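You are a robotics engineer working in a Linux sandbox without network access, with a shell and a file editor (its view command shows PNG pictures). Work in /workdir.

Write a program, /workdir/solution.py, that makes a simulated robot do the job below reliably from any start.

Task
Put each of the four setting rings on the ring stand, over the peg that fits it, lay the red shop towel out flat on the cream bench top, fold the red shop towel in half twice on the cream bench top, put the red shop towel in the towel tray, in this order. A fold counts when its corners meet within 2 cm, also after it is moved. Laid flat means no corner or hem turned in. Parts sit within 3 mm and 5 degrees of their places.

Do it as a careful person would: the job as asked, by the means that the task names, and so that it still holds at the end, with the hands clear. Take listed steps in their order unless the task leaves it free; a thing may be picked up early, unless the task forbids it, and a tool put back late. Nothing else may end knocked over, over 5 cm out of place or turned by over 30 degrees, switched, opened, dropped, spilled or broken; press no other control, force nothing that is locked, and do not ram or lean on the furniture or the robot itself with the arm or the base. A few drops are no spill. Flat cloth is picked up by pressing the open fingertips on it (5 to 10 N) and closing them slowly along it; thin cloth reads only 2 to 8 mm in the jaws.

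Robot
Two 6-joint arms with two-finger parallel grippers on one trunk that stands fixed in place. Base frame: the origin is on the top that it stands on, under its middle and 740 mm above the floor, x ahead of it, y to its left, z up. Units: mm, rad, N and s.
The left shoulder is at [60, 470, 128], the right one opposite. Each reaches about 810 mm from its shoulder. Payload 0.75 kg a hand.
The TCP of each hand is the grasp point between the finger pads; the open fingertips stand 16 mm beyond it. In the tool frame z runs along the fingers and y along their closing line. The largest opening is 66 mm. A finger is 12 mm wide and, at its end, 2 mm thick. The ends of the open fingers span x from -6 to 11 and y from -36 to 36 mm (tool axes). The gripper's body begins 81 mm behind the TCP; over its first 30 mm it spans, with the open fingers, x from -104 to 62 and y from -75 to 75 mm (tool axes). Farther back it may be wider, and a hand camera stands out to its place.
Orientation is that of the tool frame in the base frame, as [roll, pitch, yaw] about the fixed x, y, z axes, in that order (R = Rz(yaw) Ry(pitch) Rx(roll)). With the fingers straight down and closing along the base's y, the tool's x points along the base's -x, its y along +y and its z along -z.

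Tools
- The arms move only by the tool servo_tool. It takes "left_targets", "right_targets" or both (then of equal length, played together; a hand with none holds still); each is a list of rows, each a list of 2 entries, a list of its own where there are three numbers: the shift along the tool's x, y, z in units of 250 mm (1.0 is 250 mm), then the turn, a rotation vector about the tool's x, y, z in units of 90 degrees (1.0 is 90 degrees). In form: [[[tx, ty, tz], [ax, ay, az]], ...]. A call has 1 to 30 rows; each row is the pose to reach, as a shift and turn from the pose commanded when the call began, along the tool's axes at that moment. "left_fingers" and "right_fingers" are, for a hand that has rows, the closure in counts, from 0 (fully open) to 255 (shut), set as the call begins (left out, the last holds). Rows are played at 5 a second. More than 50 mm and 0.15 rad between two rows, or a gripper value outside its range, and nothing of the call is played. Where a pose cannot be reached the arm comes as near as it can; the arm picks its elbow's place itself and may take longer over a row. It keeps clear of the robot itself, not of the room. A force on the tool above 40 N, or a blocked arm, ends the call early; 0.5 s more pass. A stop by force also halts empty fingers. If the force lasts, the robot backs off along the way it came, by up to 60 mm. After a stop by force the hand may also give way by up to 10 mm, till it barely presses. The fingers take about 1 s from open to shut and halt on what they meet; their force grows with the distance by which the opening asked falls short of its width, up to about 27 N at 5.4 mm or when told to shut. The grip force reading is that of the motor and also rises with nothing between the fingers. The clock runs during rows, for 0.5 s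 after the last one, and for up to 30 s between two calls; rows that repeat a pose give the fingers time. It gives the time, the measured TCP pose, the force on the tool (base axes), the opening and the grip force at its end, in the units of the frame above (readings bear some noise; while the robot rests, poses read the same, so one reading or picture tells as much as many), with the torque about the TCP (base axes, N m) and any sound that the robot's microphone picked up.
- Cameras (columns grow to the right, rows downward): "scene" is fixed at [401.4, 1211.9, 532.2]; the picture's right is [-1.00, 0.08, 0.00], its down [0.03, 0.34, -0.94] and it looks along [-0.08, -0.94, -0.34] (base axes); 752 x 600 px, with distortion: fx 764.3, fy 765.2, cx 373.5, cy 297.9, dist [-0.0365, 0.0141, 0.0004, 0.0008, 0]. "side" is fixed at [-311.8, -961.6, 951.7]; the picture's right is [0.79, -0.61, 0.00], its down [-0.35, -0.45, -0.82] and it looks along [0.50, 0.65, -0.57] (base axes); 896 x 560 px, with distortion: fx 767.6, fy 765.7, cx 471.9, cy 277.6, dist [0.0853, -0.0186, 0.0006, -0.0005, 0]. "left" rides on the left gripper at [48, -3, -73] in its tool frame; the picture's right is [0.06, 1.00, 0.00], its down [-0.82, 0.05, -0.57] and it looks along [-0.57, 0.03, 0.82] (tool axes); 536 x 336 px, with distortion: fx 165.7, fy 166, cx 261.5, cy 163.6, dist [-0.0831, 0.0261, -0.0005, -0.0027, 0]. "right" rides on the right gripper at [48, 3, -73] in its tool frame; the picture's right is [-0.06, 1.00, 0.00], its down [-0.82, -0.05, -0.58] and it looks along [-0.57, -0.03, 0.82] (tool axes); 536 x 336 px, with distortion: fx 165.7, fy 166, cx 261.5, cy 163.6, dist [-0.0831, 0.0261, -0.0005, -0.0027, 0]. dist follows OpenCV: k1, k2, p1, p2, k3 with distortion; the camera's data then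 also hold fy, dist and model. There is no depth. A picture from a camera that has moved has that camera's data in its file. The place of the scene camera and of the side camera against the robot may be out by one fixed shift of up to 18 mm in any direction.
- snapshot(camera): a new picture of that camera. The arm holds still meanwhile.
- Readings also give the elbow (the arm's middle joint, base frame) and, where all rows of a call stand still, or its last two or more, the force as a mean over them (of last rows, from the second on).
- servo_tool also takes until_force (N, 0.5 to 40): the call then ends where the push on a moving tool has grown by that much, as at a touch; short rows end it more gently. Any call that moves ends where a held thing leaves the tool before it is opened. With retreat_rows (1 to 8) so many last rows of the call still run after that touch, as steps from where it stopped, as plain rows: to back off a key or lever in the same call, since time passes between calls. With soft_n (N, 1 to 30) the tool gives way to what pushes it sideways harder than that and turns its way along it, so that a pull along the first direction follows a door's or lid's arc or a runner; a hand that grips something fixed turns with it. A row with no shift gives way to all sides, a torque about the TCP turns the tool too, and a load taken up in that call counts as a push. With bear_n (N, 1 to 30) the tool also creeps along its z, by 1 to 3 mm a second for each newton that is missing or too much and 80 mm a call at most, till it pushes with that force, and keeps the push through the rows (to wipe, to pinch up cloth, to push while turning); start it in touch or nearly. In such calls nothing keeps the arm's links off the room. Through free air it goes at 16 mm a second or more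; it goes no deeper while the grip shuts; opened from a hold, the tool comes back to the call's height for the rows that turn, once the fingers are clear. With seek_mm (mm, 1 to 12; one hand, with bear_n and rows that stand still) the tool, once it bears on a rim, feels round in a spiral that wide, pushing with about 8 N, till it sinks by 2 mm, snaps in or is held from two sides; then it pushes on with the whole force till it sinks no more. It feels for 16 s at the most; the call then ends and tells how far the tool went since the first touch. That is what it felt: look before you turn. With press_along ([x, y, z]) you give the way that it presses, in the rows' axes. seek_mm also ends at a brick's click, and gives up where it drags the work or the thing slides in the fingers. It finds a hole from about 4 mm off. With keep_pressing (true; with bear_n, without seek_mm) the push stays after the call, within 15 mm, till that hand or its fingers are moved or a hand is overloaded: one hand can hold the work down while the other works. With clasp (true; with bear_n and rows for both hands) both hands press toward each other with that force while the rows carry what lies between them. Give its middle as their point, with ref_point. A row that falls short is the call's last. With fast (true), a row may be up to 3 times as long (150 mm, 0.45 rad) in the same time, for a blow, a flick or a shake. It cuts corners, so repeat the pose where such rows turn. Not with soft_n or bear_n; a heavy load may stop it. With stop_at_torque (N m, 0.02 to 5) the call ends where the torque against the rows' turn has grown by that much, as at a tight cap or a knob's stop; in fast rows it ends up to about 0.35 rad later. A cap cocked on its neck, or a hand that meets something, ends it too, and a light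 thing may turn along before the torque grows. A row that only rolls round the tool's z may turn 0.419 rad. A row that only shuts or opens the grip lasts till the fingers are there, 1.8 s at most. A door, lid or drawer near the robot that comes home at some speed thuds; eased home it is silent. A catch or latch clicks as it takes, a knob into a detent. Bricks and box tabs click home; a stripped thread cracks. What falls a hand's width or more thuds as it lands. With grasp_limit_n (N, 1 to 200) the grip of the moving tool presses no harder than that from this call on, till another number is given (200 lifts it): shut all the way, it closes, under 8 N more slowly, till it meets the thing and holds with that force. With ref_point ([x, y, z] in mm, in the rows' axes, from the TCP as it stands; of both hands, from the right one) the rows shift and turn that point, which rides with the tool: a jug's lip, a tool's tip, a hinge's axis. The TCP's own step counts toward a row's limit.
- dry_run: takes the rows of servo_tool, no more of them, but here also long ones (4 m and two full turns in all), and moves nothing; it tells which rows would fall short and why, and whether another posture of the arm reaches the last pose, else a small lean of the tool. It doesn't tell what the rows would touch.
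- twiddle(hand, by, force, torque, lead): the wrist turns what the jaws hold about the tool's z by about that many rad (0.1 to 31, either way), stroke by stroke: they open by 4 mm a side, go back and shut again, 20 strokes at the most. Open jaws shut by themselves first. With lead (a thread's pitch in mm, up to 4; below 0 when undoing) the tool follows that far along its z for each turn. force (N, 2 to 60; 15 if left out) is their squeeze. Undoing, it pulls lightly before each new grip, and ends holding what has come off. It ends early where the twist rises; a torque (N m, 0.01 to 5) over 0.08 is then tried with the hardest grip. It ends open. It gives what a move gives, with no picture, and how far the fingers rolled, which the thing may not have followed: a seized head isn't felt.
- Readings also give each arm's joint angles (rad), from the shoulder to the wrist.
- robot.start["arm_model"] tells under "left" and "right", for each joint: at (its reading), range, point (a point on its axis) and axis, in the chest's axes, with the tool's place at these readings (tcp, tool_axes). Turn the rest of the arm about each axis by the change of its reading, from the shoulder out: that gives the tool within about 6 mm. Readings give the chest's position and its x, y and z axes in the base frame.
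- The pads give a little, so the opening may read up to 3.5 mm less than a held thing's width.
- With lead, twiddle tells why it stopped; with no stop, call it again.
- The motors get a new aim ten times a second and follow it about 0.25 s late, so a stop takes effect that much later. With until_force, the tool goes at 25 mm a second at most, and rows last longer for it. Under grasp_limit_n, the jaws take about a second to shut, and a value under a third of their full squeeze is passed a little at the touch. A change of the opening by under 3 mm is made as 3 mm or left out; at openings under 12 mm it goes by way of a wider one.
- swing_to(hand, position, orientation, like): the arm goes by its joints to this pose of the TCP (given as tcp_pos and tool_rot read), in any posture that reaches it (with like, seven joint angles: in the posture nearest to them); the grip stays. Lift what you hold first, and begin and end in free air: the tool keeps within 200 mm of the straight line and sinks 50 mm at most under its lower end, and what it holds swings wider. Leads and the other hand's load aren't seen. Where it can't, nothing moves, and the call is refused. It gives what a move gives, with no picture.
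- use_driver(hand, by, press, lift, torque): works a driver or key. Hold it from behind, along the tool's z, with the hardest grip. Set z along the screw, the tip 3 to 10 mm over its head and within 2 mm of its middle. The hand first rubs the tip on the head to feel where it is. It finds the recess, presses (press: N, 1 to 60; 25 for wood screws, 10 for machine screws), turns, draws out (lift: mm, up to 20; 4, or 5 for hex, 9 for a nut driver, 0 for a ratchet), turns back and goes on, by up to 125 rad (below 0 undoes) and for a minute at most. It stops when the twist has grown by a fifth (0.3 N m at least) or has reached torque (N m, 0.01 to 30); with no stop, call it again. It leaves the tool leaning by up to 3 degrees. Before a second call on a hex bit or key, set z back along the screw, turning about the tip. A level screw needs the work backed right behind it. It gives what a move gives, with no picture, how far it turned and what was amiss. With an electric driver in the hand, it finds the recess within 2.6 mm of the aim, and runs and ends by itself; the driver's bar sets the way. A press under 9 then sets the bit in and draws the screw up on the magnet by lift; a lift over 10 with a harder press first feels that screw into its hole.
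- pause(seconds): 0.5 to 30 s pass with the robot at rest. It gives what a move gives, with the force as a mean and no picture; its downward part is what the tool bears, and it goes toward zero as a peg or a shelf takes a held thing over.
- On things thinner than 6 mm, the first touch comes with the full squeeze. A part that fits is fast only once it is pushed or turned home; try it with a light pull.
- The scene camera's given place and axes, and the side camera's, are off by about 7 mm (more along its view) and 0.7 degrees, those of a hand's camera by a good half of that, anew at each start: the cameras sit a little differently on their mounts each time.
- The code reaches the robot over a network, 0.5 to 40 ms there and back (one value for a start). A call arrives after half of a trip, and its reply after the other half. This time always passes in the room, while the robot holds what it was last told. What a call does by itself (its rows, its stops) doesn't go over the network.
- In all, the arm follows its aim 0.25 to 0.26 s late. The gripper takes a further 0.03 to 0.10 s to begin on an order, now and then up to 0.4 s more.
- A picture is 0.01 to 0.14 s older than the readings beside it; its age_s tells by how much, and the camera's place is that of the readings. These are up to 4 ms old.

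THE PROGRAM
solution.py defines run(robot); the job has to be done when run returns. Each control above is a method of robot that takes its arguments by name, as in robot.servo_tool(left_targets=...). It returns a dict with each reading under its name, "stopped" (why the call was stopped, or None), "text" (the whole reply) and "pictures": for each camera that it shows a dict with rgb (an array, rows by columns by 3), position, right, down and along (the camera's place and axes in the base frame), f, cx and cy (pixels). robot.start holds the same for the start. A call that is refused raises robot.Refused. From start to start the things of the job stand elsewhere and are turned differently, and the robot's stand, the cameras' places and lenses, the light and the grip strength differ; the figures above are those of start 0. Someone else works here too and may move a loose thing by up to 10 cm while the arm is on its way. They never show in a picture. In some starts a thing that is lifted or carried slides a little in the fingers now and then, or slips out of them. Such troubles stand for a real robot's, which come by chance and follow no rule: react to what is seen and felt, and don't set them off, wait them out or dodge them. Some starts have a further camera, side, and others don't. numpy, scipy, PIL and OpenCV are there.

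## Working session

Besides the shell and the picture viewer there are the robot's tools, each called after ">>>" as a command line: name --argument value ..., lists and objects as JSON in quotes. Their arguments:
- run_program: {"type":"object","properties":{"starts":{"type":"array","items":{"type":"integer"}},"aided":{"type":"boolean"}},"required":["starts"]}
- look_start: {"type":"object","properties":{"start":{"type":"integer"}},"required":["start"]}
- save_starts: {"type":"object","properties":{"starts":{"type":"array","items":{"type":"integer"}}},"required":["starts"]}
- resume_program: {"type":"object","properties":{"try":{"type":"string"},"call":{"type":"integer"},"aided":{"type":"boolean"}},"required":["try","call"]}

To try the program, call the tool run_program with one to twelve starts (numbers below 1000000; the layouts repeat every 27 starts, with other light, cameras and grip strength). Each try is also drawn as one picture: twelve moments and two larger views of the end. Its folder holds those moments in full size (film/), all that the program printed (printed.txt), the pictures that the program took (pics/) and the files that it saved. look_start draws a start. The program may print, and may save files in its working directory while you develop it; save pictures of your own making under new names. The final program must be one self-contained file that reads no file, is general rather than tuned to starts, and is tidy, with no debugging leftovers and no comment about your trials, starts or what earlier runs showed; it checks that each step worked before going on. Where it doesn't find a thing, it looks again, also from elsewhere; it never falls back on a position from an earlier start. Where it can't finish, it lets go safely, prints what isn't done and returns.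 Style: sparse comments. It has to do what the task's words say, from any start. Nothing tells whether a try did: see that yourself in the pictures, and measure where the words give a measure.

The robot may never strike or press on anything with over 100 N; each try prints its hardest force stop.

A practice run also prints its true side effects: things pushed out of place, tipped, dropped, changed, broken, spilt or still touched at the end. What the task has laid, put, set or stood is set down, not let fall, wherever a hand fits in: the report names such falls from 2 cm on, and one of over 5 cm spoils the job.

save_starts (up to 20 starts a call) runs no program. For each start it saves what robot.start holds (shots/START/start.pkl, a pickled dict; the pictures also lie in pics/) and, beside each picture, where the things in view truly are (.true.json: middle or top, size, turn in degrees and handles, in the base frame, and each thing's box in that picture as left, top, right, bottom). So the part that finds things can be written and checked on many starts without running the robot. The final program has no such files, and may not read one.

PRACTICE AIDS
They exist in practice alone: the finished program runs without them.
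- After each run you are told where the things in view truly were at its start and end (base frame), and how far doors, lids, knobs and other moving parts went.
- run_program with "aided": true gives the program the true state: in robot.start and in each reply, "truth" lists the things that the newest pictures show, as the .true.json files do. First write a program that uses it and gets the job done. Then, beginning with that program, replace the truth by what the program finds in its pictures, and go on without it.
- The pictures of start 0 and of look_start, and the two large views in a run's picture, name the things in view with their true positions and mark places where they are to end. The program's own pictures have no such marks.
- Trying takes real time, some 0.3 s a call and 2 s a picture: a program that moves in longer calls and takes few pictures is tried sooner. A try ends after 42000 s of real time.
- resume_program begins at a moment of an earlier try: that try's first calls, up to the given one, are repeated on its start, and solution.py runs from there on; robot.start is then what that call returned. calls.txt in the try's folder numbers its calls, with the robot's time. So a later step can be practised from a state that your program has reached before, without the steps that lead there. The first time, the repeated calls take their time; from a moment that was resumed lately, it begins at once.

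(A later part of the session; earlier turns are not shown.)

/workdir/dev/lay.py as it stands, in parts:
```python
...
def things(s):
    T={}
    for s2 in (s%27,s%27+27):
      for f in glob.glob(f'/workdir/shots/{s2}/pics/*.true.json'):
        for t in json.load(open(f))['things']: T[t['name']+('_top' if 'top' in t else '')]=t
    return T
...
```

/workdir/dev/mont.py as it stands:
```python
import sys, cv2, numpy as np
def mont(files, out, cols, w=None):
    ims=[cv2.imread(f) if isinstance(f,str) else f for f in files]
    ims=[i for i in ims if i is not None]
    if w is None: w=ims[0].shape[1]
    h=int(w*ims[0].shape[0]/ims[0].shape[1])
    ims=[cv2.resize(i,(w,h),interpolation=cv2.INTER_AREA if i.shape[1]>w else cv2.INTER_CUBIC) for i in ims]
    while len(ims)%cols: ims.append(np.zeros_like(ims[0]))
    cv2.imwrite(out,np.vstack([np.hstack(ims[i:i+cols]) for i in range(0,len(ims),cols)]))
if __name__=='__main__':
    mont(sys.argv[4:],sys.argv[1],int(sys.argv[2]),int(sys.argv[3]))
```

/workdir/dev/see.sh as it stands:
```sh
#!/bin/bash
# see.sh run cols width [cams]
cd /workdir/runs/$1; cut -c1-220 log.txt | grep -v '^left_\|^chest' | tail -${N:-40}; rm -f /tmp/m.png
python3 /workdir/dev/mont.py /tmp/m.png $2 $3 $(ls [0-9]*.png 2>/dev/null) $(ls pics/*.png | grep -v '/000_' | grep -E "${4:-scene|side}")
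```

```bash
cd /workdir && N=200 dev/see.sh 034_start21 6 300 | grep -v creep
```

```text
[288 409s] spread 0 area 0.26 misfit 229.40
[295 420s]   pressed left at [303. 324.] err [0.8 1.1 3. ] closing 1.4 lean 0.00 F 4.92 w 46.20
[296 422s]   shut left at [303. 324.] err [0.2 1.8 3.4] closing 1.3 lean 0.00 F 6.94 w 7.70
[302 442s] shape area 0.10 len [41, 147, 73, 129] bow [4, 13, 8, 39] corners [[139, 260], [245, 158], [296, 211], [179, 268]] | true [[248, 158, 1], [131, 291, 11], [157, 292, 9], [237, 176, 17]] 0.20 58.00
[302 442s] TROUBLE the towel's corner is out of reach
[304 445s] checkpoint 304
[307 448s] shape area 0.21 len [134, 148, 97, 136] bow [45, 26, 24, 14] corners [[124, 239], [247, 157], [294, 242], [206, 347]] | true [[248, 158, 1], [124, 295, 11], [139, 288, 10], [238, 177, 17]] 0.21 53.00
[307 448s] spread 1 area 0.21 misfit 210.65
[314 461s]   pressed left at [212. 278.] err [ 0.2 -0.6  7.2] closing 0.5 lean 0.00 F 5.45 w 45.80
[315 464s]   shut left at [212. 278.] err [-0.6 -0.7  5.5] closing 0.0 lean 0.00 F 8.33 w 7.30
[321 483s] shape area 0.12 len [78, 100, 92, 134] bow [15, 13, 19, 7] corners [[165, 185], [264, 166], [287, 257], [153, 263]] | true [[264, 164, 1], [207, 199, 2], [144, 226, 6], [214, 182, 15]] 0.18 53.00
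[321 483s] TROUBLE the towel's corner is out of reach
[323 487s] checkpoint 323
[326 490s] shape area 0.19 len [135, 99, 119, 112] bow [21, 9, 30, 17] corners [[165, 180], [264, 164], [269, 284], [162, 316]] | true [[265, 165, 1], [207, 197, 1], [145, 218, 3], [213, 177, 12]] 0.20 53.00
[326 490s] spread 2 area 0.19 misfit 208.28
[333 503s]   pressed left at [205. 265.] err [ 0.8 -1.3  6.7] closing 1.1 lean 0.00 F 5.46 w 46.20
[334 506s]   shut left at [205. 265.] err [-0.  -0.1  6.6] closing 0.0 lean 0.00 F 8.17 w 8.80
[339 524s] shape area 0.10 len [56, 99, 85, 126] bow [2, 26, 9, 5] corners [[147, 203], [243, 178], [272, 259], [146, 259]] | true [[220, 156, 1], [221, 179, 5], [160, 201, 17], [229, 197, 12]] 0.15 59.00
[339 524s] TROUBLE the towel's corner is out of reach
[341 528s] checkpoint 341
[344 531s] shape area 0.16 len [93, 106, 111, 129] bow [9, 6, 13, 27] corners [[133, 217], [218, 154], [277, 249], [161, 307]] | true [[220, 155, 1], [220, 179, 3], [159, 201, 17], [226, 192, 13]] 0.16 59.00
[344 531s] spread 3 area 0.16 misfit 214.02
[351 544s]   pressed left at [215. 224.] err [-0.  -0.9  8.9] closing -0.5 lean 0.00 F 7.25 w 46.20
[352 547s]   shut left at [215. 224.] err [-1.4 -0.3  8.7] closing -1.3 lean 0.00 F 7.36 w 7.70
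[357 565s] shape area 0.11 len [117, 147, 13, 154] bow [4, 9, 1, 10] corners [[161, 264], [203, 123], [216, 123], [279, 265]] | true [[207, 121, 1], [184, 171, 16], [166, 287, 10], [199, 231, 32]] 0.17 47.00
[357 565s] TROUBLE the towel's corner is out of reach
[359 569s] checkpoint 359
[362 572s] shape area 0.18 len [96, 184, 108, 121] bow [6, 12, 7, 25] corners [[157, 296], [207, 118], [275, 203], [250, 322]] | true [[209, 120, 1], [186, 176, 14], [159, 299, 1], [192, 239, 27]] 0.18 51.00
[362 572s] spread 4 area 0.18 misfit 211.68
[369 586s]   pressed left at [226. 227.] err [ 1.2 -1.4  6.3] closing -0.9 lean 0.00 F 6.76 w 46.20
[370 592s]   shut left at [226. 227.] err [ 0.5 -2.8  5.8] closing -2.5 lean 0.00 F 8.44 w 4.40
[375 611s] shape area 0.27 len [100, 263, 103, 210] bow [6, 24, 7, 20] corners [[161, 264], [145, 1], [237, 48], [261, 257]] | true [[152, -3, 2], [219, 69, 1], [213, 206, 4], [231, 248, 1]] 0.28 43.00
[381 619s]   pressed right at [167.  42.] err [0.4 2.7 3.9] closing 0.6 lean 0.12 F 7.61 w 42.00
[382 626s]   shut right at [167.  42.] err [-0.8  0.6  3.9] closing 0.9 lean 0.12 F 7.64 w 3.10
[383 627s] apart 226.60
[389 644s] shape area 0.39 len [110, 250, 37, 293] bow [9, 83, 4, 32] corners [[335, 91], [459, -127], [497, -128], [424, 157]] | true [[492, -141, 31], [356, -4, 1], [466, 91, 1], [432, 126, 4]] 0.45 45.00
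[395 656s]   pressed left at [349.  -8.] err [ 1.4 -3.7  2.5] closing -3.9 lean 0.00 F 3.38 w 41.80
[396 662s]   shut left at [349.  -8.] err [ 3.4 -4.1  2.3] closing -4.7 lean 0.00 F 7.88 w 0.70
[402 672s] shape area 0.40 len [113, 242, 49, 279] bow [13, 80, 7, 32] corners [[332, 85], [449, -128], [498, -122], [427, 149]] | true [[492, -141, 32], [357, -10, 1], [465, 90, 1], [426, 122, 4]] 0.45 44.00
[408 682s]   pressed left at [352. -14.] err [-0.5 -1.4  2.5] closing -1.2 lean 0.00 F 7.73 w 42.20
[409 685s]   shut left at [352. -14.] err [-1.5 -1.4  2.1] closing -1.0 lean 0.00 F 6.50 w 0.00
[415 694s] shape area 0.40 len [47, 201, 207, 272] bow [8, 27, 13, 36] corners [[389, 143], [303, -39], [490, -128], [436, 140]] | true [[492, -141, 31], [354, -10, 1], [461, 90, 1], [422, 122, 5]] 0.45 44.00
[421 705s]   pressed left at [347. -15.] err [-0.2  0.1  2.3] closing 0.2 lean 0.00 F 8.01 w 42.00
[422 712s]   shut left at [347. -15.] err [-0.4 -0.1  2.1] closing 0.0 lean 0.00 F 7.68 w 0.00
[424 715s] TROUBLE the fingers didn't catch the towel
[426 718s] checkpoint 426
[431 724s] shape area 0.52 len [188, 166, 236, 376] bow [11, 18, 17, 20] corners [[355, 120], [311, -41], [502, -181], [527, 195]] | true [[497, -152, 23], [353, -10, 1], [458, 89, 1], [417, 118, 5]] 0.47 44.00
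[431 724s] spread 5 area 0.52 misfit 141.37
[438 737s]   pressed left at [390.  78.] err [ 3.3 -2.5  2.2] closing 0.5 lean 0.00 F 4.85 w 46.00
[439 740s]   shut left at [390.  78.] err [ 4.5 -2.7  2.2] closing 1.3 lean 0.00 F 7.15 w 1.80
[444 758s] shape area 0.30 len [168, 172, 183, 83] bow [39, 8, 16, 13] corners [[99, 207], [160, 45], [289, 176], [260, 254]] | true [[166, 32, 43], [194, 173, 1], [210, 124, 2], [262, 206, 7]] 0.28 70.00
[450 769s]   pressed right at [174.  91.] err [1.1 3.9 3.1] closing -1.2 lean 0.00 F 9.27 w 42.00
[451 775s]   shut right at [174.  91.] err [1.1 2.  3.4] closing -0.2 lean 0.00 F 7.84 w 5.10
[452 777s] apart 178.39
[459 799s] shape area 0.41 len [202, 237, 225, 129] bow [14, 25, 18, 15] corners [[299, -78], [524, -157], [470, 62], [353, 117]] | true [[484, -82, 66], [366, 23, 3], [331, 58, 4], [317, -73, 1]] 0.40 66.00
[465 810s]   pressed left at [341. -54.] err [ 3.6 -2.1  4.1] closing -2.7 lean 0.25 F 3.82 w 41.80
[466 816s]   shut left at [341. -54.] err [ 5.7 -3.8  3.9] closing -4.6 lean 0.25 F 8.36 w 4.20
[467 817s] apart 143.86
[473 835s] shape area 0.46 len [226, 209, 180, 168] bow [30, 19, 23, 9] corners [[480, 134], [275, 88], [288, -92], [456, -91]] | true [[529, -23, 45], [308, -25, 1], [303, 99, 1], [469, 111, 3]] 0.47 46.00
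[479 846s]   pressed right at [304.  10.] err [1.  2.1 1.2] closing 2.1 lean 0.00 F 9.52 w 41.40
[480 853s]   shut right at [304.  10.] err [0.4 0.8 1.2] closing 0.8 lean 0.00 F 7.66 w 3.70
[481 854s] apart 188.70
[487 873s] shape area 0.37 len [154, 207, 100, 253] bow [18, 43, 5, 38] corners [[299, 74], [386, -114], [482, -141], [450, 110]] | true [[326, 49, 1], [313, -51, 3], [385, -104, 2], [453, 120, 7]] 0.39 34.00
[493 883s]   pressed left at [340.  43.] err [ 1.7 -1.8  2.8] closing -0.9 lean 0.12 F 8.82 w 41.80
[494 886s]   shut left at [340.  43.] err [3.  0.6 3. ] closing 1.8 lean 0.12 F 8.21 w 3.10
[495 887s] apart 192.08
[501 905s] shape area 0.29 len [100, 221, 169, 208] bow [7, 11, 4, 9] corners [[475, 155], [322, -5], [438, -129], [516, 64]] | true [[481, 122, 6], [325, -2, 1], [390, -76, 1], [422, -35, 4]] 0.31 48.00
[507 916s]   pressed right at [370.  -7.] err [1.9 1.2 0.9] closing 1.2 lean 0.00 F 9.42 w 42.00
[508 918s]   shut right at [370.  -7.] err [ 1.7 -0.1  0.9] closing -0.1 lean 0.00 F 8.92 w 0.00
[514 927s] shape area 0.29 len [107, 212, 175, 209] bow [8, 12, 4, 4] corners [[475, 154], [325, 4], [434, -135], [520, 56]] | true [[481, 121, 6], [327, 7, 1], [384, -70, 1], [421, -33, 3]] 0.32 44.00
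[520 938s]   pressed right at [373.  -1.] err [0.5 1.1 1. ] closing 1.2 lean 0.00 F 9.12 w 41.80
[521 940s]   shut right at [373.  -1.] err [-0.1  0.7  1.2] closing 0.7 lean 0.00 F 9.55 w 0.00
[527 950s] shape area 0.30 len [108, 215, 183, 214] bow [9, 14, 4, 5] corners [[476, 156], [322, 5], [434, -141], [520, 56]] | true [[481, 121, 6], [326, 8, 1], [379, -65, 1], [420, -32, 5]] 0.32 43.00
[533 960s]   pressed right at [370.  -2.] err [0.7 2.9 1.2] closing 3.0 lean 0.00 F 9.36 w 41.80
[534 963s]   shut right at [370.  -2.] err [-0.6  2.2  1.1] closing 2.1 lean 0.00 F 7.33 w 0.00
[536 966s] TROUBLE the fingers didn't catch the towel
[538 970s] checkpoint 538
[543 976s] shape area 0.36 len [104, 243, 189, 240] bow [5, 12, 9, 46] corners [[488, 173], [322, -4], [439, -153], [518, 74]] | true [[476, 130, 16], [325, 0, 1], [380, -65, 1], [420, -32, 3]] 0.33 42.00
[543 976s] spread 6 area 0.36 misfit 203.97
[550 990s]   pressed left at [463.  65.] err [ 2.2 -2.8  1.8] closing -2.7 lean 0.00 F 2.70 w 45.80
[551 996s]   shut left at [463.  65.] err [ 3.  -3.4  1.5] closing -3.3 lean 0.00 F 7.89 w 2.60
[556 1014s] shape area 0.22 len [95, 164, 117, 142] bow [8, 38, 9, 11] corners [[160, 253], [160, 89], [274, 119], [256, 261]] | true [[194, 226, 3], [210, 255, 1], [194, 200, 1], [164, 101, 11]] 0.24 44.00
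[556 1014s] TROUBLE the towel's corner is out of reach
[558 1022s] checkpoint 558
[561 1024s] shape area 0.25 len [143, 148, 90, 208] bow [21, 18, 8, 22] corners [[118, 200], [191, 70], [273, 110], [211, 309]] | true [[194, 228, 3], [208, 256, 1], [194, 199, 1], [165, 99, 12]] 0.25 44.00
[561 1024s] spread 7 area 0.25 misfit 217.07
[568 1039s]   pressed left at [222. 152.] err [ 0.2 -0.9  3.5] closing -0.9 lean 0.00 F 6.94 w 46.20
[569 1042s]   shut left at [222. 152.] err [-0.2  1.6  3.8] closing 1.6 lean 0.00 F 7.22 w 2.20
[574 1060s] shape area 0.25 len [144, 129, 125, 146] bow [16, 12, 37, 23] corners [[108, 230], [170, 117], [294, 134], [247, 272]] | true [[222, 108, 1], [263, 94, 1], [168, 109, 11], [121, 178, 17]] 0.23 44.00
[574 1060s] TROUBLE the towel's corner is out of reach
[576 1064s] checkpoint 576
[579 1067s] shape area 0.25 len [154, 201, 55, 178] bow [6, 32, 4, 15] corners [[105, 197], [271, 84], [295, 133], [223, 296]] | true [[221, 107, 1], [263, 94, 1], [168, 109, 11], [119, 178, 17]] 0.24 45.00
[579 1067s] spread 8 area 0.25 misfit 252.64
[586 1082s]   pressed left at [226. 195.] err [ 0.5 -1.2  6.1] closing -1.3 lean 0.00 F 6.06 w 46.00
[587 1086s]   shut left at [226. 195.] err [ 0.4 -0.7  6. ] closing -0.8 lean 0.00 F 7.30 w 2.00
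[593 1105s] shape area 0.40 len [80, 278, 125, 286] bow [6, 12, 24, 52] corners [[155, 264], [152, -14], [277, -20], [235, 264]] | true [[182, 196, 1], [272, -30, 1], [158, -16, 1], [179, 203, 18]] 0.37 44.00
[599 1114s]   pressed right at [258.  17.] err [0.6 1.8 3.2] closing -0.9 lean 0.00 F 8.76 w 42.00
[600 1120s]   shut right at [258.  17.] err [-2.9  1.5  3.3] closing 2.6 lean 0.00 F 8.12 w 0.70
[606 1127s] shape area 0.42 len [92, 266, 142, 287] bow [7, 6, 24, 45] corners [[148, 255], [143, -11], [284, -30], [240, 254]] | true [[181, 198, 1], [285, -34, 1], [149, -13, 1], [180, 205, 19]] 0.39 44.00
[612 1136s]   pressed right at [270.  13.] err [0.4 1.4 2. ] closing -0.7 lean 0.00 F 9.16 w 41.80
[613 1140s]   shut right at [270.  13.] err [0.3 1.4 1.8] closing -0.5 lean 0.00 F 8.05 w 0.00
[619 1147s] shape area 0.42 len [92, 266, 147, 284] bow [9, 6, 23, 45] corners [[150, 254], [144, -12], [291, -28], [242, 252]] | true [[180, 199, 1], [292, -32, 1], [151, -14, 1], [180, 206, 19]] 0.40 43.00
[625 1156s]   pressed right at [276.  14.] err [1.6 2.  1.8] closing -1.9 lean 0.00 F 8.17 w 42.00
[626 1159s]   shut right at [276.  14.] err [-0.3  0.7  1.8] closing 0.1 lean 0.00 F 8.70 w 0.00
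[628 1162s] TROUBLE the fingers didn't catch the towel
[630 1166s] checkpoint 630
[635 1170s] shape area 0.43 len [34, 307, 148, 330] bow [5, 39, 22, 35] corners [[182, 290], [148, -16], [296, -26], [217, 295]] | true [[179, 198, 1], [296, -32, 1], [154, -16, 1], [181, 208, 18]] 0.41 35.00
[635 1170s] FAILED the towel doesn't lie flat
```

View /tmp/m.png

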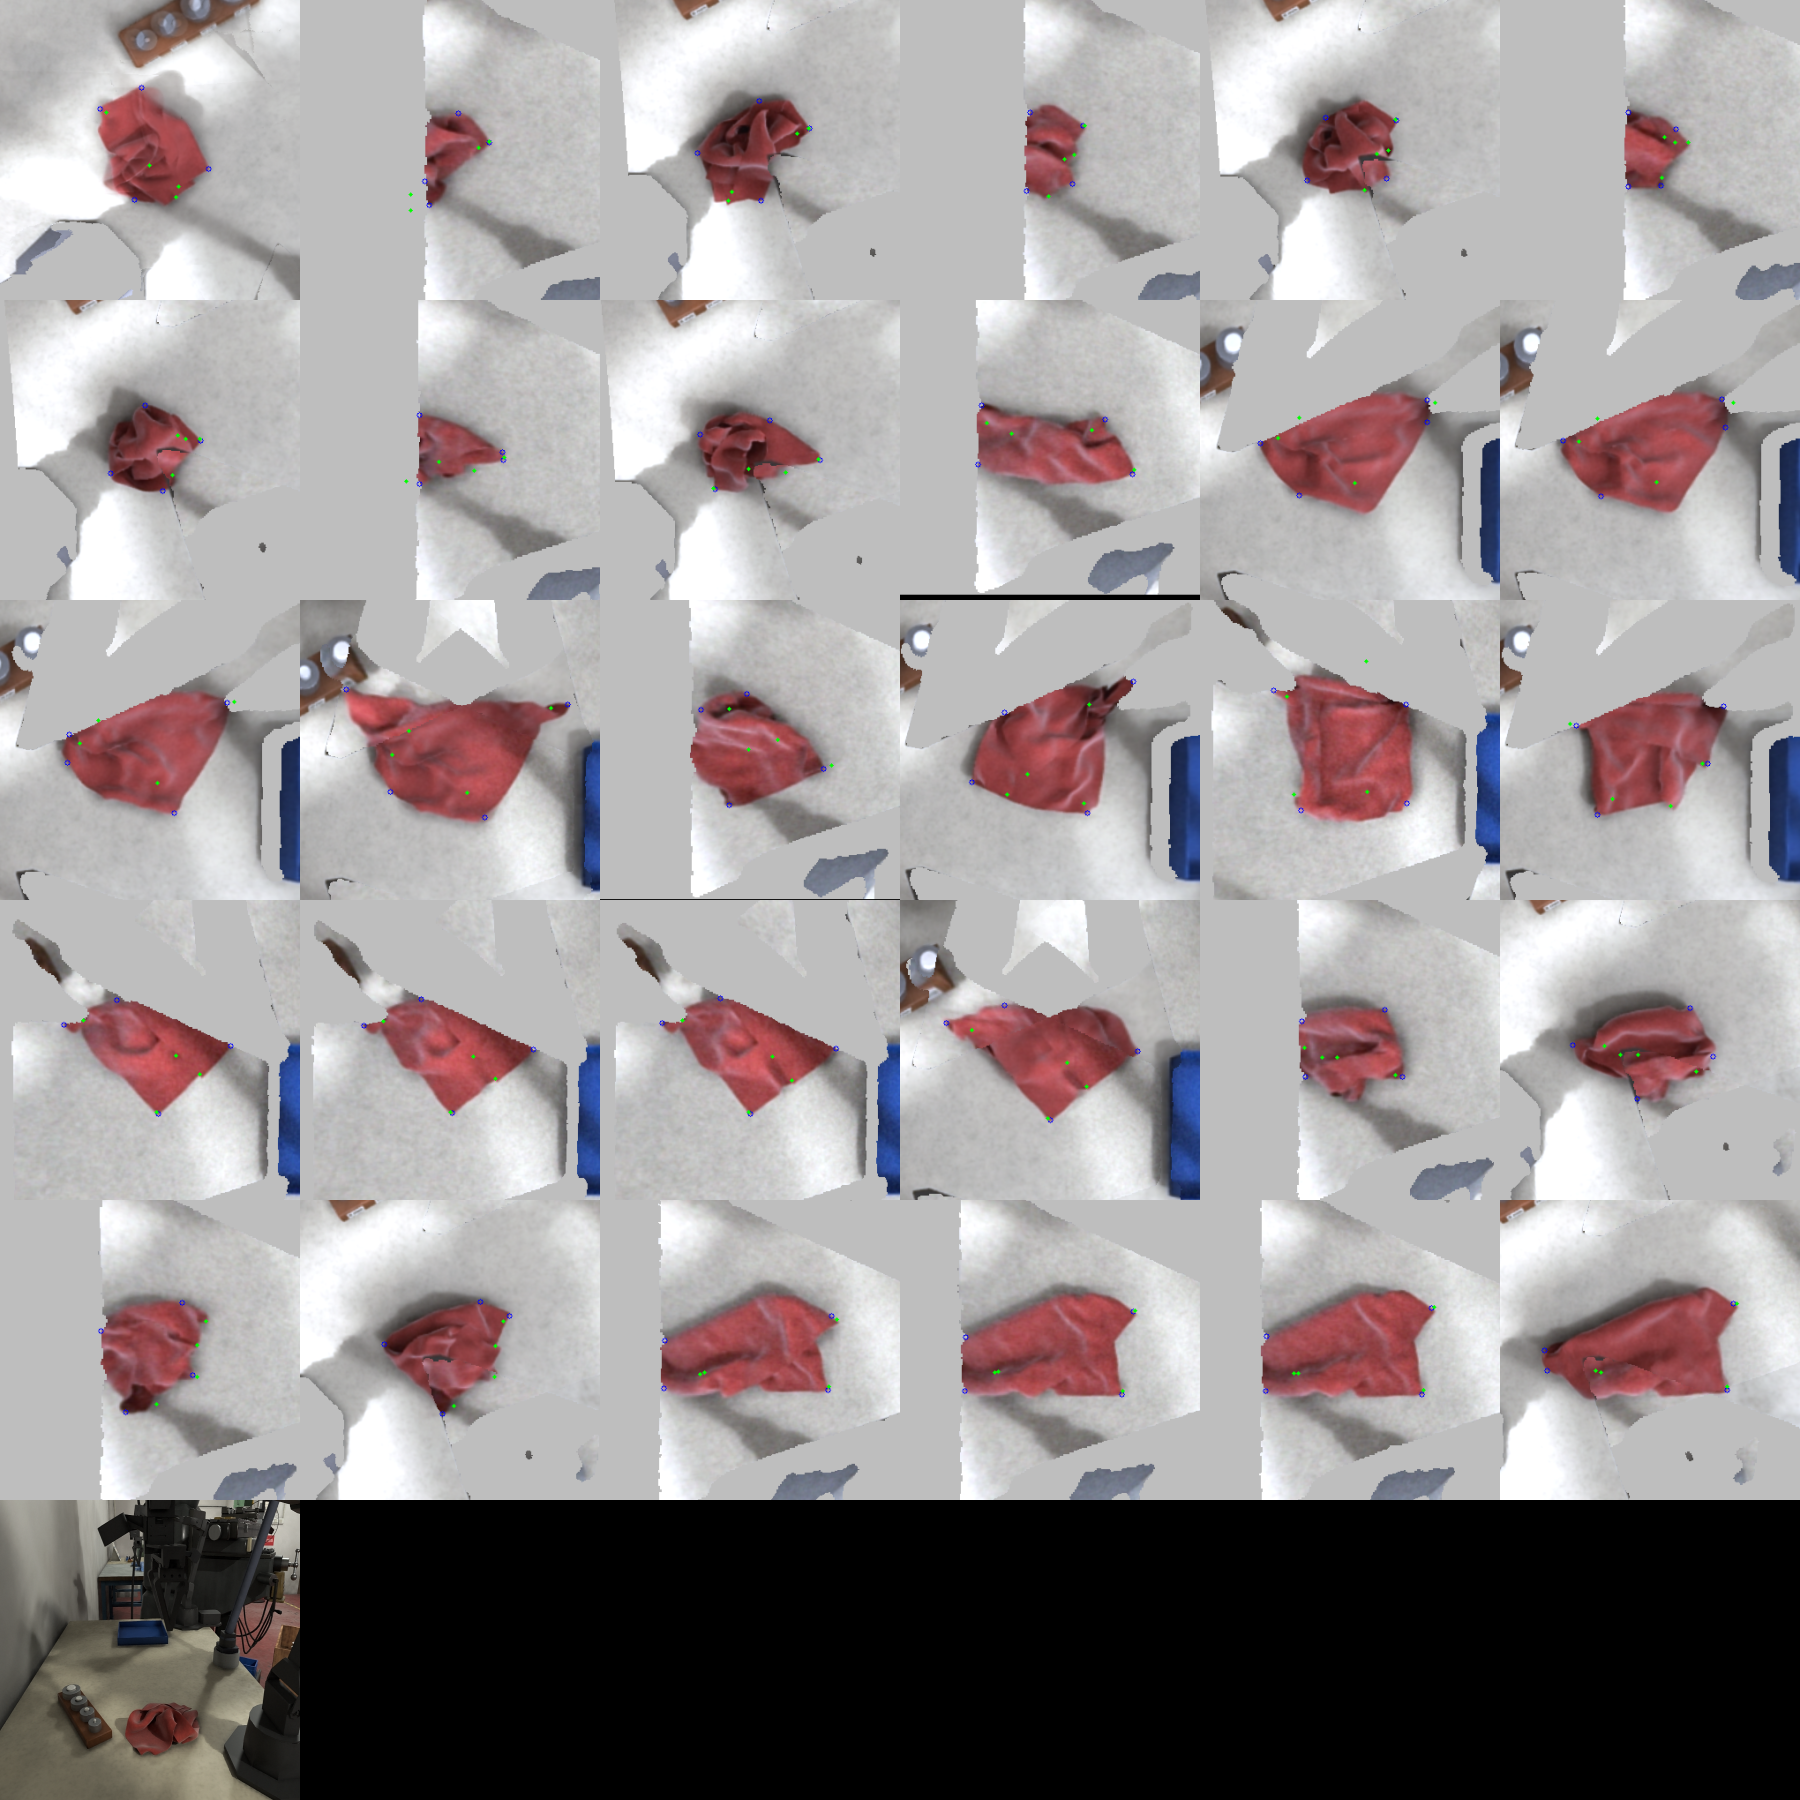

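```bash
cd /workdir; which gcc cc g++ clang tcc; cat dev/lay.py; python3 - <<'E'
import sys; sys.path.insert(0,'dev')
import numpy as np
from lay import things
for s in range(27):
    T=things(s)
    S=T['ring stand']; a=np.radians(S['yaw']); c=np.array(S['centre'][:2]); u=np.array([np.cos(a),np.sin(a)])
    tray=[v for k,v in T.items() if k.startswith('towel tray')][0]
    print(s,'stand',(c-120*u).round().astype(int),(c+120*u).round().astype(int),'tray',[int(x) for x in (tray.get('centre') or tray.get('top'))[:2]],'rings',[[int(x) for x in T[k]['centre'][:2]] for k in T if 'setting' in k])
E
```

```text
from vis import *
import json,glob
from mont import mont
def things(s):
    T={}
    for s2 in (s%27,s%27+27):
      for f in glob.glob(f'/workdir/shots/{s2}/pics/*.true.json'):
        for t in json.load(open(f))['things']: T[t['name']+('_top' if 'top' in t else '')]=t
    return T
if __name__=='__main__':
  ims=[]
  for s in range(27):
    T=things(s); im=np.full((300,460,3),255,np.uint8); px=lambda x,y:(int(230-y/3.1),int(255-x/3.1))
    def rect(c,sz,yaw,col,th=-1):
        a=np.radians(yaw);R=np.array([[np.cos(a),-np.sin(a)],[np.sin(a),np.cos(a)]])
        P=np.array([px(*(c[:2]+R@(np.array(k)*sz[:2]/2))) for k in ((1,1),(1,-1),(-1,-1),(-1,1))]); cv2.fillPoly(im,[P],col) if th<0 else cv2.polylines(im,[P],True,col)
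    b=T['cream bench top_top']; rect(np.array(b['top']),np.array(b['size']),b['yaw'],(200,225,230))
    for n,col in (('towel tray',(200,80,0)),('ring stand',(20,70,130))): t=T[n]; rect(np.array(t['centre']),np.array(t['size']),t['yaw'],col)
    cv2.circle(im,px(*T['red shop towel']['centre'][:2]),28,(0,0,220),1)
    for n in ('tiny','small','middle','large'): t=T[n+' setting ring']; cv2.circle(im,px(*t['centre'][:2]),int(t['size'][0]/6.2),(90,90,90),-1)
    for y in (470,-470):
        cv2.circle(im,px(60,y),int(135/3.1),(0,0,0),-1)
        for r in (579,712): cv2.circle(im,px(60,y),int(r/3.1),(0,150,0),1)
    cv2.circle(im,px(0,0),18,(0,0,0),-1); rect(np.array([-10,230]),np.array([0,300]),0,(255,0,255),1)
    cv2.putText(im,str(s),(5,20),0,0.7,(0,0,0),2); ims.append(im)
  mont(ims,'/tmp/m.png',5,400)
0 stand [598 194] [376 284] tray [320, -320] rings [[488, 97], [294, -151], [648, -409], [569, -43]]
1 stand [577 190] [465 402] tray [320, -320] rings [[547, -1], [665, -152], [455, -119], [490, 90]]
2 stand [322  97] [364 333] tray [270, -270] rings [[316, -70], [495, -452], [520, -140], [466, 15]]
3 stand [457 221] [683 299] tray [320, -320] rings [[351, 41], [543, -434], [579, -7], [450, 118]]
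4 stand [666 320] [454 208] tray [320, -320] rings [[477, -7], [543, -361], [651, -282], [498, -98]]
5 stand [537 250] [313 164] tray [320, -320] rings [[403, 1], [614, -466], [622, -362], [412, -120]]
6 stand [525 243] [289 285] tray [270, -270] rings [[563, 35], [543, -308], [477, -393], [412, 128]]
7 stand [519 198] [535 438] tray [320, -320] rings [[417, 4], [631, -111], [618, -465], [552, -157]]
8 stand [487 311] [277 195] tray [270, -270] rings [[386, 92], [516, -115], [606, -106], [476, -310]]
9 stand [657  45] [559 265] tray [320, -420] rings [[588, -255], [675, -354], [523, -487], [344, -44]]
10 stand [404 291] [642 321] tray [320, -320] rings [[628, -235], [564, -315], [498, -215], [581, -113]]
11 stand [437 174] [433 414] tray [270, -270] rings [[529, -393], [442, -352], [365, -67], [598, 82]]
12 stand [309  99] [403 319] tray [270, -270] rings [[425, -413], [492, -37], [448, -207], [394, -54]]
13 stand [678 371] [480 237] tray [320, -320] rings [[404, -546], [540, -369], [526, -223], [652, -296]]
14 stand [692 334] [454 300] tray [320, -320] rings [[362, -146], [640, -104], [424, -32], [457, 54]]
15 stand [350 -69] [238 143] tray [320, -320] rings [[432, 148], [487, -57], [557, -210], [508, -344]]
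16 stand [497 220] [579 446] tray [320, -320] rings [[508, -317], [585, -272], [445, -54], [519, 147]]
17 stand [432 211] [534 429] tray [270, -270] rings [[462, 51], [549, -250], [446, -177], [526, -44]]
18 stand [464 301] [682 403] tray [320, -320] rings [[565, -458], [625, -298], [292, -130], [575, 195]]
19 stand [252 200] [490 226] tray [320, -320] rings [[543, 116], [431, -515], [575, -254], [575, -30]]
20 stand [618 269] [388 199] tray [320, -320] rings [[499, -49], [593, -524], [654, -288], [409, -54]]
21 stand [461 388] [581 180] tray [320, -320] rings [[607, 20], [561, -173], [539, -287], [554, -81]]
22 stand [406 304] [646 296] tray [320, -320] rings [[491, -150], [490, 10], [600, -405], [342, -21]]
23 stand [573 245] [335 207] tray [270, -270] rings [[264, 53], [599, -303], [489, -220], [391, 38]]
24 stand [353 225] [589 267] tray [320, -320] rings [[418, -155], [656, -105], [534, -290], [422, 46]]
25 stand [484 439] [514 201] tray [270, -270] rings [[320, -76], [502, -263], [491, -403], [380, 221]]
26 stand [473 328] [667 470] tray [320, -320] rings [[561, 61], [404, -104], [464, -535], [556, -377]]which: no gcc in (/usr/local/sbin:/usr/local/bin:/usr/sbin:/usr/bin:/sbin:/bin)
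which: no cc in (/usr/local/sbin:/usr/local/bin:/usr/sbin:/usr/bin:/sbin:/bin)
which: no g++ in (/usr/local/sbin:/usr/local/bin:/usr/sbin:/usr/bin:/sbin:/bin)
which: no clang in (/usr/local/sbin:/usr/local/bin:/usr/sbin:/usr/bin:/sbin:/bin)
which: no tcc in (/usr/local/sbin:/usr/local/bin:/usr/sbin:/usr/bin:/sbin:/bin)
```

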